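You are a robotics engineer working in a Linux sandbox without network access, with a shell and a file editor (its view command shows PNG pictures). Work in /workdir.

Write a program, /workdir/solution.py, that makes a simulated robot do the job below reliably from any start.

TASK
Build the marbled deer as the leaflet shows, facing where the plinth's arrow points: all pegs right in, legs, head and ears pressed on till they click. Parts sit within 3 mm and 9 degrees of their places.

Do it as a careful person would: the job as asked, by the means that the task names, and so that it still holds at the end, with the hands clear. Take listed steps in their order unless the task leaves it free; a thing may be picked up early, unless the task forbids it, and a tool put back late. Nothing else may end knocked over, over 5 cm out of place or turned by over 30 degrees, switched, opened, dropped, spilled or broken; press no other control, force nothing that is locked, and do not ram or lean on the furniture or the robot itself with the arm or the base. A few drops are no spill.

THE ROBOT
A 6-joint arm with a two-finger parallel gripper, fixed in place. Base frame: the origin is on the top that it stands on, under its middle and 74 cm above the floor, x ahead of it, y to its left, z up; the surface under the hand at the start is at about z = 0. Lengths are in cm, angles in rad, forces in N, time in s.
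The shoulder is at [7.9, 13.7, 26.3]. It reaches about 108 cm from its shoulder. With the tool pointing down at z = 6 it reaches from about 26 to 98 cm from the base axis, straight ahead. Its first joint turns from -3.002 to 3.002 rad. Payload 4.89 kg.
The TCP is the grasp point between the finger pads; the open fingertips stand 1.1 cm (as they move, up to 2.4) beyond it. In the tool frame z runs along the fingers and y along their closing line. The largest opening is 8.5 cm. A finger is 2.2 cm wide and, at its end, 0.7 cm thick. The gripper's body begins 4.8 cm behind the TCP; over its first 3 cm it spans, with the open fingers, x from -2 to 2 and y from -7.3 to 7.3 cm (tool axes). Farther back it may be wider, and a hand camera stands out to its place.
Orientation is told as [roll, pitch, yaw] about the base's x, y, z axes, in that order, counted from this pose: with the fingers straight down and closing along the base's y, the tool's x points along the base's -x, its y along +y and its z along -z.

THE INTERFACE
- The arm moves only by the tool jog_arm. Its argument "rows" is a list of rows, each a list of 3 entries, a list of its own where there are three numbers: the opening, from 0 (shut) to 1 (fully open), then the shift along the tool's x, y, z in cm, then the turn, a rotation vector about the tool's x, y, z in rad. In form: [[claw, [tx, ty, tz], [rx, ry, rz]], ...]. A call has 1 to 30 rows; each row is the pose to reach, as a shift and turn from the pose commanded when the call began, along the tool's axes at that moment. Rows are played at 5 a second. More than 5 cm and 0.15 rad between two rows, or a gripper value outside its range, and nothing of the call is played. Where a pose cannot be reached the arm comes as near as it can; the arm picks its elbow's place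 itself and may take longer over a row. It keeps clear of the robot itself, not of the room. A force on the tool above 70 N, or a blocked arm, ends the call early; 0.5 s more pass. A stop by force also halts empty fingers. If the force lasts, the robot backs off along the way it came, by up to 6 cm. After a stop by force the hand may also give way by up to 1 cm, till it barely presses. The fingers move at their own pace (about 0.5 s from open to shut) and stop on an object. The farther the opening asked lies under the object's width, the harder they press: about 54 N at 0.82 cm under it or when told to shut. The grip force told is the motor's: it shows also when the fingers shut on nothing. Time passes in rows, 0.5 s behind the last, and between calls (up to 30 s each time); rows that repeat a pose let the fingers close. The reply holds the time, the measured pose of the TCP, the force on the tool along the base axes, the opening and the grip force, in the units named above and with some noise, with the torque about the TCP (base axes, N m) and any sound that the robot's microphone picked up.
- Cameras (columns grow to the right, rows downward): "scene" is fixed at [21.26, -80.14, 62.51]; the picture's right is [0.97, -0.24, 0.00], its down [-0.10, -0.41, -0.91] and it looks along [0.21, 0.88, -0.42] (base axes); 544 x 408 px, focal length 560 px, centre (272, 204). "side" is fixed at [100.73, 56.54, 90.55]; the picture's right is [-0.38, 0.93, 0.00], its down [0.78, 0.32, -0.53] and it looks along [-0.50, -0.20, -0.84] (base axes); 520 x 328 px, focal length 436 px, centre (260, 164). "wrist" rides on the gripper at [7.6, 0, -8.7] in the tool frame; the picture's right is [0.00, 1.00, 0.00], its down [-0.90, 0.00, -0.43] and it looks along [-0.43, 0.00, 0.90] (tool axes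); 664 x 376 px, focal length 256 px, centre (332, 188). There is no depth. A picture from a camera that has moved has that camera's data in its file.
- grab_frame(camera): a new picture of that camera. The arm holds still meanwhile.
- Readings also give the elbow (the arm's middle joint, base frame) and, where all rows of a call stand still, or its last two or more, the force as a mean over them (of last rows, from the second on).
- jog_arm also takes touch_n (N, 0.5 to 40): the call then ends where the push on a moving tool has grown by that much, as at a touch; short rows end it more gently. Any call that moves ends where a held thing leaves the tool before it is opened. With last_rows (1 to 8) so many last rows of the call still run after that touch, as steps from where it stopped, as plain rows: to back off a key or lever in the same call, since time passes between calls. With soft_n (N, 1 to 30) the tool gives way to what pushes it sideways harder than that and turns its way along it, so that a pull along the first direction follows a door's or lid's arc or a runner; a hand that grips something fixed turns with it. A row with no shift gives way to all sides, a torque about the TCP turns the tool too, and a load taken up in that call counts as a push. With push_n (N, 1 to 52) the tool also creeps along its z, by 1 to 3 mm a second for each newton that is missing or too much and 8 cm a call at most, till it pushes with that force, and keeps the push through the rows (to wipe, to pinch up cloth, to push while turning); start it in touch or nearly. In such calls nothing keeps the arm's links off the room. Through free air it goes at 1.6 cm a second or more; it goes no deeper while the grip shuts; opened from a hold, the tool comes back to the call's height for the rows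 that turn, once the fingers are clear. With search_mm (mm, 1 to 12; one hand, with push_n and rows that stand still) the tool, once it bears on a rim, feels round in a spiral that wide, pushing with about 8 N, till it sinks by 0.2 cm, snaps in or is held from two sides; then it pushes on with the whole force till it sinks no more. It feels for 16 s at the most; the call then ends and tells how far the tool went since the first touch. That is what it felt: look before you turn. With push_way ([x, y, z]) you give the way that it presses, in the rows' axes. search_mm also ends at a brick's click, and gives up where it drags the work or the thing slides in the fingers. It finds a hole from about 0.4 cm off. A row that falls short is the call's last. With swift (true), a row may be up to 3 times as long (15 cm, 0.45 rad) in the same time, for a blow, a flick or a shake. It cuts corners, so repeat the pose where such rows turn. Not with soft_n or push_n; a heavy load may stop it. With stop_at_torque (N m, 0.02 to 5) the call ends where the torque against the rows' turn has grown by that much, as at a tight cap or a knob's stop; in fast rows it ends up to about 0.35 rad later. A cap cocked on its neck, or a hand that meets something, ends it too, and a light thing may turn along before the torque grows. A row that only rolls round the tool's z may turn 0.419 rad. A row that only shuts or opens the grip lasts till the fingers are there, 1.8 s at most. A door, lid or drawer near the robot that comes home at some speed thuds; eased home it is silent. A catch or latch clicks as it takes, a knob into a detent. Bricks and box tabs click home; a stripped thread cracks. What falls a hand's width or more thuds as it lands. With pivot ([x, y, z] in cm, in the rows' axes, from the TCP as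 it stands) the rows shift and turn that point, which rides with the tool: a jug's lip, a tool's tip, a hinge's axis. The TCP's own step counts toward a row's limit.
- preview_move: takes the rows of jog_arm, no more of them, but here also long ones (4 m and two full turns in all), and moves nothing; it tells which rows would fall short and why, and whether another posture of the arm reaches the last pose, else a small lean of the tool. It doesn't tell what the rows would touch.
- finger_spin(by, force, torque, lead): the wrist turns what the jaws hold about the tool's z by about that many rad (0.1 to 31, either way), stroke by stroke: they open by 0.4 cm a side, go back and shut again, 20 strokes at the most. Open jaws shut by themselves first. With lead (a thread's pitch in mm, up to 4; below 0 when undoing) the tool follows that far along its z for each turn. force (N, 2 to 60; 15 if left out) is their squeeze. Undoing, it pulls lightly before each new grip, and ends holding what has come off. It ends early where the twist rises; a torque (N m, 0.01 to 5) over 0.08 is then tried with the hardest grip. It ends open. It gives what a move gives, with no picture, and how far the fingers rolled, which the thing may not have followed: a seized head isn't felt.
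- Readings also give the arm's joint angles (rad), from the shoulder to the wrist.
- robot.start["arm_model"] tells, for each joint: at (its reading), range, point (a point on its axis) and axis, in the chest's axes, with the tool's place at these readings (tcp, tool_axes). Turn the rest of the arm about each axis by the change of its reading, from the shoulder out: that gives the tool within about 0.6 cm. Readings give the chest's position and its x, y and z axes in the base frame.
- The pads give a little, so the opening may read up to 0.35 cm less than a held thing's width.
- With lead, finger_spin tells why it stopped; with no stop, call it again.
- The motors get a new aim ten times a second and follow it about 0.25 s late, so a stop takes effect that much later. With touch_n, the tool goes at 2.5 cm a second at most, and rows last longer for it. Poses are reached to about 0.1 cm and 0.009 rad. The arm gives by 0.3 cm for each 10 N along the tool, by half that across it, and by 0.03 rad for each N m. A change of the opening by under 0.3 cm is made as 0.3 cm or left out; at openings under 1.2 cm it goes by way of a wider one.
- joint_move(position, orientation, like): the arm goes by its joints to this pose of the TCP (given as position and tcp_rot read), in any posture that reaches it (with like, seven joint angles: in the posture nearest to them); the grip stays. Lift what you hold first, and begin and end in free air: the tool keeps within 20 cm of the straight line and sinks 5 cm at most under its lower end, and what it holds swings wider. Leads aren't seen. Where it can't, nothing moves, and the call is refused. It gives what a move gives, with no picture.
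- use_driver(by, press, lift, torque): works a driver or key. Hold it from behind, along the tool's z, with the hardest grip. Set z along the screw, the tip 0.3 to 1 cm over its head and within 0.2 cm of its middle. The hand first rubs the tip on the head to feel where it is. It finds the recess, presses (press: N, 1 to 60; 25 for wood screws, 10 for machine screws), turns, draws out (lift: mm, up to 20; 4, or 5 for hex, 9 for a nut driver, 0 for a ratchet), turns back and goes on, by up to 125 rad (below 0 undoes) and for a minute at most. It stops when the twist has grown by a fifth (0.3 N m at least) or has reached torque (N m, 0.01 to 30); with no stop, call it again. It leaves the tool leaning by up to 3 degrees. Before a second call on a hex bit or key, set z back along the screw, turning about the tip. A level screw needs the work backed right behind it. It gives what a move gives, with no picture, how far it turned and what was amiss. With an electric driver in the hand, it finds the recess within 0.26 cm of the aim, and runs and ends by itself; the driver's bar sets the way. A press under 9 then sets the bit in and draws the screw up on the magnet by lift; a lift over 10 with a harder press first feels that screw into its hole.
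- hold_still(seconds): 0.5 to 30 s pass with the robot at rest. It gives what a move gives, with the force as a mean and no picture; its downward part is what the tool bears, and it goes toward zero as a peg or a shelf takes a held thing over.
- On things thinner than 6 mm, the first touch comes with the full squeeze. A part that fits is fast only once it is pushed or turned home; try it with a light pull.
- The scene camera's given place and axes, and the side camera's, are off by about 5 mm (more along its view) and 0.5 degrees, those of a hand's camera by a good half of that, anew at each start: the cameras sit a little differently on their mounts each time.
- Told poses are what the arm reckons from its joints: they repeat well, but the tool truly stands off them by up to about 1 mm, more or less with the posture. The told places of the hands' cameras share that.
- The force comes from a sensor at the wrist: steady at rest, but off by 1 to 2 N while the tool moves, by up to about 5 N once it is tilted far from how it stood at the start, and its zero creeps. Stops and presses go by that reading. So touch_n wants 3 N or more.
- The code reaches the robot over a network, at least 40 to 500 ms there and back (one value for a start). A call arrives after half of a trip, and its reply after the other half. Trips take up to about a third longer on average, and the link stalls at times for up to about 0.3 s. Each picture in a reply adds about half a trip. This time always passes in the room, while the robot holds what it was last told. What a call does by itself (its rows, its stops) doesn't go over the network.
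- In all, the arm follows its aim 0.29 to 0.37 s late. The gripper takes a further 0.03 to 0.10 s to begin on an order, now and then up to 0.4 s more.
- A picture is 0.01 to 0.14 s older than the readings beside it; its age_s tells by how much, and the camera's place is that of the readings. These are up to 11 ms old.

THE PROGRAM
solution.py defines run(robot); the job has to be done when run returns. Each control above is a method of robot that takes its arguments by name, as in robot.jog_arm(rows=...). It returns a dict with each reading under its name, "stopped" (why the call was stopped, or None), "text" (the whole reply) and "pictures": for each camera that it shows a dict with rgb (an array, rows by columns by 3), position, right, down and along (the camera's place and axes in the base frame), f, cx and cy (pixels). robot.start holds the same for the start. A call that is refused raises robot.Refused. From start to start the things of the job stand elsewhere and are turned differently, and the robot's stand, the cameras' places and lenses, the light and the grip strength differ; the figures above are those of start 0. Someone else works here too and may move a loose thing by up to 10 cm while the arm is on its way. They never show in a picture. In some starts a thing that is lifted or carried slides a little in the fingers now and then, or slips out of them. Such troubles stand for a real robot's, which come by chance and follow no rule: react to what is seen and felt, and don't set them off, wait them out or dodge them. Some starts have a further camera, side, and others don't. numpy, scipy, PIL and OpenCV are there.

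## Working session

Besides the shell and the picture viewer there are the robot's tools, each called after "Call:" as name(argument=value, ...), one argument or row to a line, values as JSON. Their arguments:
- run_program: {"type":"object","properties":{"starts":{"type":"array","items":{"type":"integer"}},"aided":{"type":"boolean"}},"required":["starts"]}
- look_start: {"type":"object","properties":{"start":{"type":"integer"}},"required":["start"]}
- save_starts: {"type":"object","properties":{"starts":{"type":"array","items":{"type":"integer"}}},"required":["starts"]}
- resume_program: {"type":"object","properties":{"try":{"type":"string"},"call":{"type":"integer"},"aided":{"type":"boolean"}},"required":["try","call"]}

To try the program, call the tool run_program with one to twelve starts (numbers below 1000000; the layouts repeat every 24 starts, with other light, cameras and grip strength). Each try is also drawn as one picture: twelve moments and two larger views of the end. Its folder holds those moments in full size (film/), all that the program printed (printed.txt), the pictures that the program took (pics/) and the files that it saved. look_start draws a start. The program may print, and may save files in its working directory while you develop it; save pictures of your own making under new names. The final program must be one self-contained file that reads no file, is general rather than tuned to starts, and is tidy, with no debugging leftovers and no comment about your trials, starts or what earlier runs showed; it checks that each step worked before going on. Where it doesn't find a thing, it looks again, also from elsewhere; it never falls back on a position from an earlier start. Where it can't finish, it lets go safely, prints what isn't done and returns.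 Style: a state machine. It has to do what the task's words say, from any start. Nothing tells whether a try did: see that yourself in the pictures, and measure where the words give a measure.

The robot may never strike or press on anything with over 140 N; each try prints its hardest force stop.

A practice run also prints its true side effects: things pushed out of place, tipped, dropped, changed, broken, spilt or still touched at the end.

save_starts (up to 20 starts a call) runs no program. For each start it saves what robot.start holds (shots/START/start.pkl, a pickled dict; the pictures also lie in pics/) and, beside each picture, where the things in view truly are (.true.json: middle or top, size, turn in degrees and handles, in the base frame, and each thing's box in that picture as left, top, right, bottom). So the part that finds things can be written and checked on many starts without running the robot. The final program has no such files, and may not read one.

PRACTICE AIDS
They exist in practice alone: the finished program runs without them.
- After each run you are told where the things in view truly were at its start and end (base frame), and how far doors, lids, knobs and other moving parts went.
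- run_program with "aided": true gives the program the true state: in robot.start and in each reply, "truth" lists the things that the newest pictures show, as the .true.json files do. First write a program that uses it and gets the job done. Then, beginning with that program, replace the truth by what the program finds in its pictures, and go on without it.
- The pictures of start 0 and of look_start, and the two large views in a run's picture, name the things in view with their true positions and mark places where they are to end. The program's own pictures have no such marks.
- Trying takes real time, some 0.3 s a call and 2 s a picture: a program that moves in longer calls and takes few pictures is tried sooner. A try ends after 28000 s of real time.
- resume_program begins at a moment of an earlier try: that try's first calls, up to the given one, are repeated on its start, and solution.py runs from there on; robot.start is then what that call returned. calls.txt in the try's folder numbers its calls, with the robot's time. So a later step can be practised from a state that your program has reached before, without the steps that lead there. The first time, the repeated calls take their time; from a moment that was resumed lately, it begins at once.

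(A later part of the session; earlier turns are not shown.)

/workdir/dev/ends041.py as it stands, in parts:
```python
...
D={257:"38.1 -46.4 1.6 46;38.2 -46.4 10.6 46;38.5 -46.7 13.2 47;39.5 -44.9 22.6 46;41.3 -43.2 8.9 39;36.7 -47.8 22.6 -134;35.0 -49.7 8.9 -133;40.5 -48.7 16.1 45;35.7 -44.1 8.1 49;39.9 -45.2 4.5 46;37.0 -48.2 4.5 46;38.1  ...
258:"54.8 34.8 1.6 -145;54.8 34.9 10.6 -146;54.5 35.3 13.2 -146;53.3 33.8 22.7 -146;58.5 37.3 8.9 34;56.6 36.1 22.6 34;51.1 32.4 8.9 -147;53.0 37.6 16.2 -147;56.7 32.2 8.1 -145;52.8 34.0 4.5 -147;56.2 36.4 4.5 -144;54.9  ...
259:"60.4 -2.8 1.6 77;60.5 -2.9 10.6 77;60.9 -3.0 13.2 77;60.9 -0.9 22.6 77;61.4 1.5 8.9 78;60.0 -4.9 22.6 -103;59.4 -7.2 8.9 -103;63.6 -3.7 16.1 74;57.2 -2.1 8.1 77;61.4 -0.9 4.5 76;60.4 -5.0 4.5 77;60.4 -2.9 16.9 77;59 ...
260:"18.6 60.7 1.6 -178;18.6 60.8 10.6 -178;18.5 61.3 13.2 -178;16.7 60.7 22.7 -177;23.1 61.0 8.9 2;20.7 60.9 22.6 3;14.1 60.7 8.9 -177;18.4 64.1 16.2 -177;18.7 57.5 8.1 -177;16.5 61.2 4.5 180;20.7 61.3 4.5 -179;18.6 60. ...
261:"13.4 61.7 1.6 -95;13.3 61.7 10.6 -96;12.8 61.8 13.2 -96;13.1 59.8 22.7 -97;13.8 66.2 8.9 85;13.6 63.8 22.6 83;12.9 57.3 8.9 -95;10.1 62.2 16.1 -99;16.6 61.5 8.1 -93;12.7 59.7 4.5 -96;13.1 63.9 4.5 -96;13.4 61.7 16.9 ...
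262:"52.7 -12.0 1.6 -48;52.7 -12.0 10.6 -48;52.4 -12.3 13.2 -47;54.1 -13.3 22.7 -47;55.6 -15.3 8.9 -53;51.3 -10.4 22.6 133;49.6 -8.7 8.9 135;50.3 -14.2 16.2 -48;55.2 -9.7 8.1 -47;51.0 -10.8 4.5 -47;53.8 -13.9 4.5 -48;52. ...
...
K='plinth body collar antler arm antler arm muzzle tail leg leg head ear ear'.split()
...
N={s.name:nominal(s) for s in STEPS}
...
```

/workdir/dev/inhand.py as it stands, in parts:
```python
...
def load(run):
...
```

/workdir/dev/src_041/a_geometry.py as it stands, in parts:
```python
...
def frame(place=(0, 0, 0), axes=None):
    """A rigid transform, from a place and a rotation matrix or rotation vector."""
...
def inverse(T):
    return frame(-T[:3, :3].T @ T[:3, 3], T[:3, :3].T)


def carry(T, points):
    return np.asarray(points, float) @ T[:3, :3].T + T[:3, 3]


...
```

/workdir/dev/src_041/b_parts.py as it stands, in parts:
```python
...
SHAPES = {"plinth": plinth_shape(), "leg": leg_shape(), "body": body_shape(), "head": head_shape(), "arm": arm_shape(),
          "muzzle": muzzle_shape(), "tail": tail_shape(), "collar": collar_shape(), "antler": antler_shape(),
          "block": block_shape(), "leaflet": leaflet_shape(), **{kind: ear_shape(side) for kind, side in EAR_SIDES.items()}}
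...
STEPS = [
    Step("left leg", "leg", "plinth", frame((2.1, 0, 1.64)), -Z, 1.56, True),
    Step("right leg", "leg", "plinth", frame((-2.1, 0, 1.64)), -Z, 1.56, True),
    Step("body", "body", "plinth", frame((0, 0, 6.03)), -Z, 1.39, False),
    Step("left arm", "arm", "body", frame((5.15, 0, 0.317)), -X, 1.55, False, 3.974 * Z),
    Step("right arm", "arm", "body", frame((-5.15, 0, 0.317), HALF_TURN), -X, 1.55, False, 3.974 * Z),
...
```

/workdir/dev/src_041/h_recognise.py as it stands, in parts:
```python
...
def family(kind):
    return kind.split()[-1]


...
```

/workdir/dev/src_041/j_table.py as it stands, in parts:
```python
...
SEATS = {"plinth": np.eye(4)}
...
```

```bash
cd /workdir && cat > dev/ends041b.py <<'EOF'
src=open('/workdir/dev/ends041.py').read().split("for st,txt in D.items():")[0]
exec(src)
R={s.name:{} for s in STEPS}
for st,txt in D.items():
    A=np.array([r.split() for r in txt.split(';')],float); T=frame((A[0,0],A[0,1],0),Z*np.radians(A[0,3]))
    for k,a in zip(K[1:],A[1:]):
        p=carry(inverse(T),a[:3]); s=min((s for s in STEPS if family(s.kind)==k),key=lambda s:np.linalg.norm(N[s.name]-p))
        R[s.name][st]=p
np.set_printoptions(precision=1,suppress=True)
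for n,d in R.items():
    P=np.array(list(d.values())); m=P.mean(0); res=np.linalg.norm(P-m,axis=1)*10
    print(f'{n:13s} nominal',N[n]*10,'mean-nominal',(m-N[n])*10,'sd',P.std(0)*10,'worst about mean %.1f (%d)'%(res.max(),list(d)[res.argmax()]))
print('258 antlers', (R['left antler'][258]-N['left antler'])*10,(R['right antler'][258]-N['right antler'])*10,'head',(R['head'][258]-N['head'])*10)
for s in STEPS:
    if 'antler' in s.name:
        P=SHAPES[s.kind].points; print(s.name,P.min(0),P.max(0)); print(np.round(SEATS[s.name],3))
EOF
python3 dev/ends041b.py; ls shots | head; python3 - <<'EOF'
import json,glob
f=sorted(glob.glob('/workdir/shots/*/pics/*scene*.true.json'))[0]
d=json.load(open(f))
print(f)
for t in (d if isinstance(d,list) else d.get('things',d)):
    print(t)
EOF
```

```text
left leg      nominal [21.  -4.7 45.2] mean-nominal [-0.  -0.4 -0.2] sd [0.3 0.3 0. ] worst about mean 0.8 (263)
right leg     nominal [-21.   -4.7  45.2] mean-nominal [ 0.1 -0.4 -0.2] sd [0.4 0.3 0. ] worst about mean 0.8 (262)
body          nominal [  0.    0.  106.1] mean-nominal [ 0.1 -1.  -0.1] sd [0.6 0.3 0. ] worst about mean 1.0 (262)
left arm      nominal [43.9  0.  89.8] mean-nominal [ 0.8 -0.4 -0.8] sd [0.7 1.  0. ] worst about mean 1.9 (265)
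right arm     nominal [-43.9  -0.   89.8] mean-nominal [-0.9 -0.5 -0.8] sd [0.4 0.6 0. ] worst about mean 1.3 (258)
tail          nominal [ 0.  32.5 82.2] mean-nominal [-0.1 -0.2 -1.2] sd [0.5 0.6 0. ] worst about mean 1.7 (262)
collar        nominal [  0.   -4.9 132.4] mean-nominal [ 0.  -0.4 -0.4] sd [0.5 0.5 0. ] worst about mean 1.1 (262)
head          nominal [  0.    0.  169.2] mean-nominal [ 0.1 -0.1  0. ] sd [0.8 0.5 0.4] worst about mean 1.7 (258)
left ear      nominal [ 42.4   0.  211.7] mean-nominal [-0.2 -0.6  0.1] sd [0.9 0.8 0.6] worst about mean 2.3 (258)
right ear     nominal [-42.4   0.  211.7] mean-nominal [-0.1 -0.  -0.6] sd [0.7 0.8 0.3] worst about mean 1.6 (260)
left antler   nominal [ 21.2   0.  227.9] mean-nominal [-1.4 -0.4 -1.6] sd [0.8 0.8 0.5] worst about mean 2.3 (262)
right antler  nominal [-21.2   0.  227.9] mean-nominal [ 0.8 -0.2 -1.9] sd [0.9 0.5 0. ] worst about mean 1.8 (258)
muzzle        nominal [  0.  -33.4 162.4] mean-nominal [-0.2 -0.1 -1.1] sd [1.  0.6 0.4] worst about mean 1.9 (261)
258 antlers [-3.2 -0.4 -0.9] [-1.  -0.3 -1.9] head [-1.4 -0.2  0.8]
left antler [-0.7 -0.7 -1.1] [2.4 0.7 6.1]
[[ 1.   0.   0.   1.3]
 [ 0.   1.   0.   0. ]
 [ 0.   0.   1.  20.3]
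 [ 0.   0.   0.   1. ]]
right antler [-0.7 -0.7 -1.1] [2.4 0.7 6.1]
[[-1.  -0.   0.  -1.3]
 [ 0.  -1.   0.   0. ]
 [ 0.   0.   1.  20.3]
 [ 0.   0.   0.   1. ]]
0
1
10
11
12
13
14
15
16
17
/workdir/shots/0/pics/000_scene.true.json
{'name': 'deer plinth', 'centre': [49.2, 27.9, 1.6], 'size': [13.0, 13.0, 3.2], 'yaw': 41.0, 'tilt': 0, 'foot_top_z': [0.0, 3.2], 'box': [259, 224, 317, 258]}
{'name': 'deer body', 'centre': [34.5, 24.5, 4.6], 'size': [8.1, 5.7, 9.2], 'yaw': 49.0, 'tilt': 0, 'foot_top_z': [0.0, 9.2], 'box': [210, 219, 240, 266]}
{'name': 'bell collar', 'centre': [15.6, 25.5, 0.6], 'size': [5.0, 6.0, 1.1], 'yaw': -113.0, 'tilt': 0, 'foot_top_z': [0.0, 1.1], 'box': [129, 258, 151, 273]}
{'name': 'deer antler', 'centre': [65.0, 50.0, 4.3], 'size': [2.8, 1.4, 7.0], 'yaw': 29.0, 'tilt': 0, 'foot_top_z': [0.8, 7.8], 'box': [321, 168, 330, 191]}
{'name': 'deer arm', 'centre': [61.7, 62.4, 2.7], 'size': [3.8, 2.6, 5.3], 'yaw': 164.0, 'tilt': 0, 'foot_top_z': [0.0, 5.3], 'box': [294, 162, 307, 181]}
{'name': 'deer antler', 'centre': [69.0, 52.2, 4.3], 'size': [2.8, 1.4, 7.0], 'yaw': -151.0, 'tilt': 0, 'foot_top_z': [0.8, 7.8], 'box': [332, 163, 341, 185]}
{'name': 'deer arm', 'centre': [64.5, 70.8, 2.7], 'size': [3.8, 2.6, 5.3], 'yaw': 123.0, 'tilt': 0, 'foot_top_z': [0.0, 5.3], 'box': [296, 151, 308, 165]}
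{'name': 'deer muzzle', 'centre': [60.5, 22.3, 1.3], 'size': [3.6, 4.0, 2.6], 'yaw': -64.0, 'tilt': 0, 'foot_top_z': [0.0, 2.6], 'box': [335, 239, 351, 253]}
{'name': 'deer tail', 'centre': [34.0, 39.6, 1.0], 'size': [2.2, 4.0, 2.0], 'yaw': 163.0, 'tilt': 0, 'foot_top_z': [0.0, 2.0], 'box': [209, 218, 218, 231]}
{'name': 'deer leg', 'centre': [41.9, 16.8, 1.6], 'size': [3.6, 5.0, 5.8], 'yaw': -49.0, 'tilt': 94, 'foot_top_z': [-0.4, 3.6], 'box': [249, 252, 278, 278]}
{'name': 'deer leg', 'centre': [33.0, 3.1, 1.6], 'size': [3.6, 5.0, 5.8], 'yaw': -33.0, 'tilt': 94, 'foot_top_z': [-0.4, 3.6], 'box': [215, 296, 250, 325]}
{'name': 'deer head', 'centre': [26.3, 16.5, 3.4], 'size': [8.9, 5.7, 6.8], 'yaw': -89.0, 'tilt': 0, 'foot_top_z': [0.0, 6.8], 'box': [175, 246, 206, 292]}
{'name': 'deer ear', 'centre': [58.6, 42.4, 1.0], 'size': [3.4, 1.3, 4.5], 'yaw': 153.0, 'tilt': 84, 'foot_top_z': [-0.2, 2.1], 'box': [303, 202, 316, 214]}
{'name': 'deer ear', 'centre': [52.3, 72.7, 0.5], 'size': [3.4, 1.3, 4.5], 'yaw': 86.0, 'tilt': 84, 'foot_top_z': [-0.7, 1.7], 'box': [253, 165, 268, 171]}
```

View /workdir/runs/041_start258/film.png

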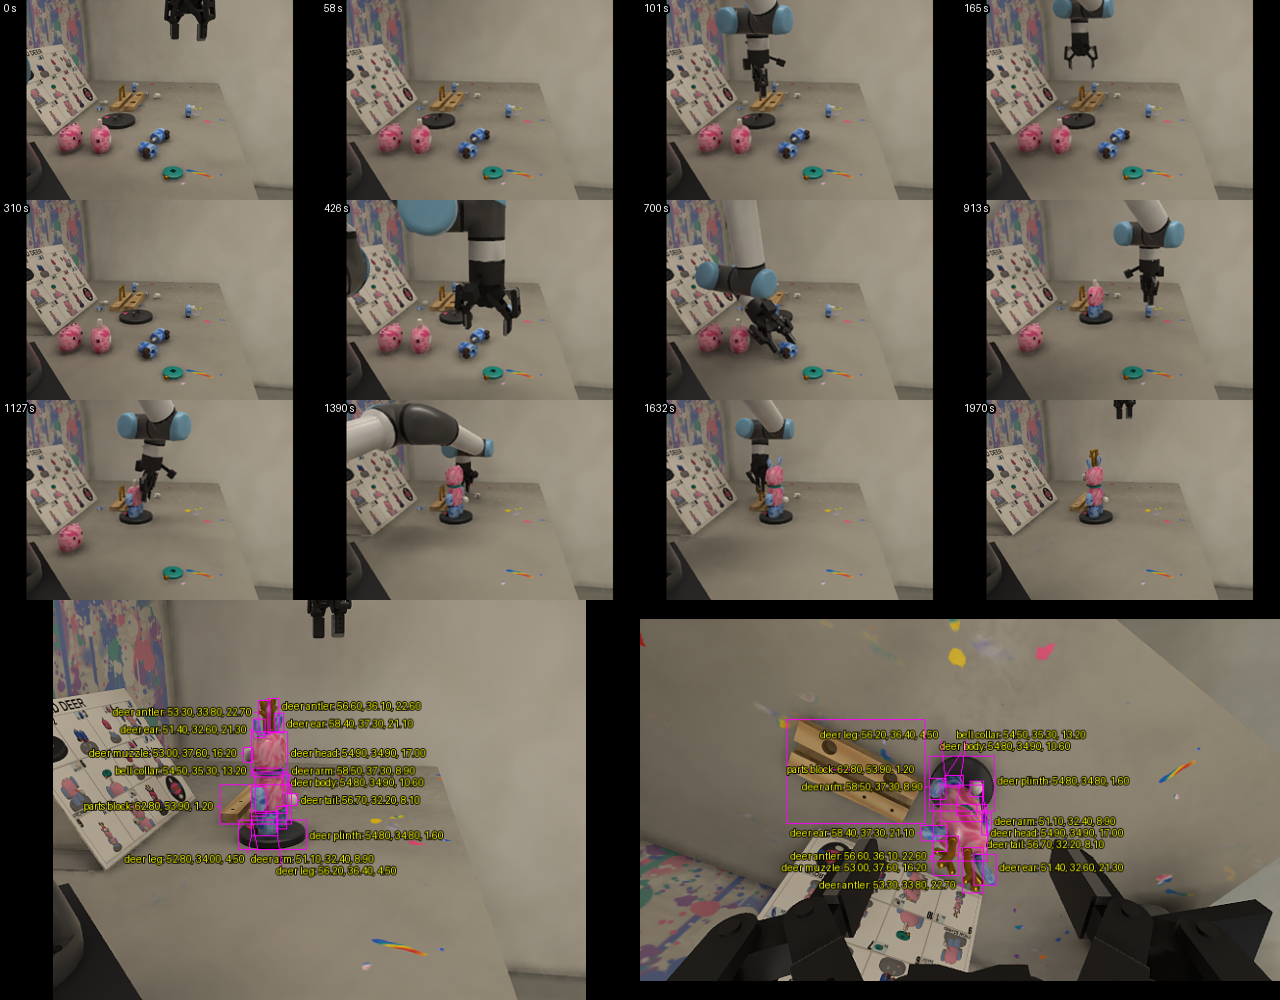

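```bash
cd /workdir && cat > dev/ends041c.py <<'EOF'
head,loop=open('/workdir/dev/ends041.py').read().split("for st,txt in D.items():")
exec(head)
for s in STEPS:
    if 'antler' in s.name:
        P=SHAPES[s.kind].points; N[s.name]=carry(SEATS[s.name],P.min(0)+np.array([2.8,1.4,7.0])/2)
exec("for st,txt in D.items():"+loop)
EOF
python3 dev/ends041c.py; echo; cat runs/041_start258/printed.txt | tail -30; echo; head -c 600 runs/041_start258/calls.txt; echo; grep -ci click runs/041_start*/calls.txt; grep -n -i "click" solution.py | head -30
```

```text
257 worst shift 1.8 mm (left arm), worst turn -7 deg (left arm)
258 worst shift 2.8 mm (left ear), worst turn -2 deg (left arm)
259 worst shift 2.1 mm (muzzle), worst turn -3 deg (muzzle)
260 worst shift 2.1 mm (left arm), worst turn -2 deg (left leg)
261 worst shift 2.5 mm (muzzle), worst turn -4 deg (muzzle)
262 worst shift 1.9 mm (tail), worst turn -5 deg (left arm)
263 worst shift 1.8 mm (left antler), worst turn -1 deg (right arm)
264 worst shift 1.8 mm (muzzle), worst turn 2 deg (right arm)
265 worst shift 2.5 mm (left arm), worst turn -4 deg (muzzle)
266 worst shift 1.5 mm (muzzle), worst turn -3 deg (tail)
267 worst shift 1.7 mm (right arm), worst turn -4 deg (right leg)
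268 worst shift 2.2 mm (left arm), worst turn -4 deg (left ear)

survey: the plinth and its arrow can't be made out
The deer is built.

1 6.6 s jog_arm
2 8.3 s jog_arm
3 8.7 s grab_frame
4 10.6 s jog_arm
5 11.0 s grab_frame
6 17.9 s jog_arm
7 19.5 s jog_arm
8 19.8 s grab_frame
9 24.9 s jog_arm
10 27.3 s jog_arm
11 27.6 s grab_frame
12 32.8 s jog_arm
13 35.1 s jog_arm
14 35.5 s grab_frame
15 36.1 s grab_frame
16 36.7 s grab_frame
17 37.4 s preview_move
18 41.4 s jog_arm
19 45.4 s jog_arm
20 50.3 s jog_arm
21 52.0 s jog_arm
22 52.4 s grab_frame
23 57.6 s jog_arm
24 60.0 s jog_arm
25 60.4 s grab_frame
26 65.5 s jog_arm
27 67.9 s jog_arm
28 68.2 s grab_frame
29 68.8 s grab_frame
30 69.4 s grab_frame
31 73.4 s preview_move
32 78.2 
runs/041_start257/calls.txt:0
runs/041_start258/calls.txt:0
runs/041_start259/calls.txt:0
runs/041_start260/calls.txt:0
runs/041_start261/calls.txt:0
runs/041_start262/calls.txt:0
runs/041_start263/calls.txt:0
runs/041_start264/calls.txt:0
runs/041_start265/calls.txt:0
runs/041_start266/calls.txt:0
runs/041_start267/calls.txt:0
runs/041_start268/calls.txt:0
346:# through peg (both in the part's axes), for depth cm from where peg and socket meet; some parts click at the end.
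347:Step = namedtuple("Step", "name kind onto seat way depth clicks peg", defaults=[0 * Z])
936:        self.clicks = 0
949:        self.clicks += "snap" in heard or "click" in heard
2226:        self.aims = self.clicks_at_grip = 0
2431:        """Presses a part that clicks until it does, and lets go."""
2433:        before = self.clicks_at_grip
2434:        for force in (20, 30, 38, 45, 52) if step.clicks else ():
2435:            if hand.clicks == before and self.short_of() > -SUNK:
2437:        if hand.clicks > before or not step.clicks:
2583:        self.clicks_at_grip = hand.clicks
2686:        return self.short_of() < (rim - ENTERED if self.step.clicks else HELD)
2745:        free, start, near, level = hand.rest(), self.short_of(), 0.35 if step.clicks else 0.12, way[2] > -0.5
2752:            if not wedged and (short < near or hand.clicks > self.clicks_at_grip or force > 4 and short > rim - (0.05 if level else 0.1)):
2766:        """Whether nothing holds a step's part on the deer: neither a click nor a later part."""
2769:        return not covered and not (step.clicks and step.name in built and step.name not in self.unsure)
2788:        best = fit(shape, seat, views, PLAY_IN_FIT if step.clicks and step.name not in self.unsure else LOOSE_IN_FIT, NEAR + FINE, screens)
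2800:        return abs(self.offset(step, result)[5]) > ASKEW and not step.clicks
2805:        right_in = -self.offset(step, result)[:3] @ step.way < mark or step.clicks and step.name not in self.unsure
2811:        if result.score < DOUBTFUL - 0.1 and (step.name in self.unsure or not step.clicks):
2819:        elif not step.clicks:
```

```bash
cd /workdir && for d in runs/041_start*; do echo "== $d $(cmp -s $d/solution.py solution.py && echo same-file)"; cat $d/printed.txt; done; python3 -m py_compile solution.py && echo compiles; grep -nE "open\(|pickle|truth|imwrite|np\.save|np\.load" solution.py
```

```text
== runs/041_start257 same-file
left ear: the fingers did not close on the left ear as they should
right ear: the part slipped out of the fingers
right ear: the part slipped out of the fingers
right ear: the fingers did not close on the right ear as they should
The deer is built.
== runs/041_start258 same-file
survey: the plinth and its arrow can't be made out
The deer is built.
== runs/041_start259 same-file
left ear: the part slipped out of the fingers
The deer is built.
== runs/041_start260 same-file
left ear: the fingers did not close on the left ear as they should
The deer is built.
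== runs/041_start261 same-file
muzzle: the muzzle can't be made out where it was
The deer is built.
== runs/041_start262 same-file
The deer is built.
== runs/041_start263 same-file
left arm: the part slipped out of the fingers
head: the head is no longer where it was
right ear: the fingers did not close on the right ear as they should
right ear: the part slipped out of the fingers
The deer is built.
== runs/041_start264 same-file
right ear: the fingers did not close on the right ear as they should
The deer is built.
== runs/041_start265 same-file
The deer is built.
== runs/041_start266 same-file
right leg: the deer is not as it should be
left ear: the fingers did not close on the left ear as they should
The deer is built.
== runs/041_start267 same-file
survey: the plinth and its arrow can't be made out
left arm: the arm is no longer where it was
The deer is built.
== runs/041_start268 same-file
body: the part slipped out of the fingers
right ear: the part slipped out of the fingers
The deer is built.
compiles
```

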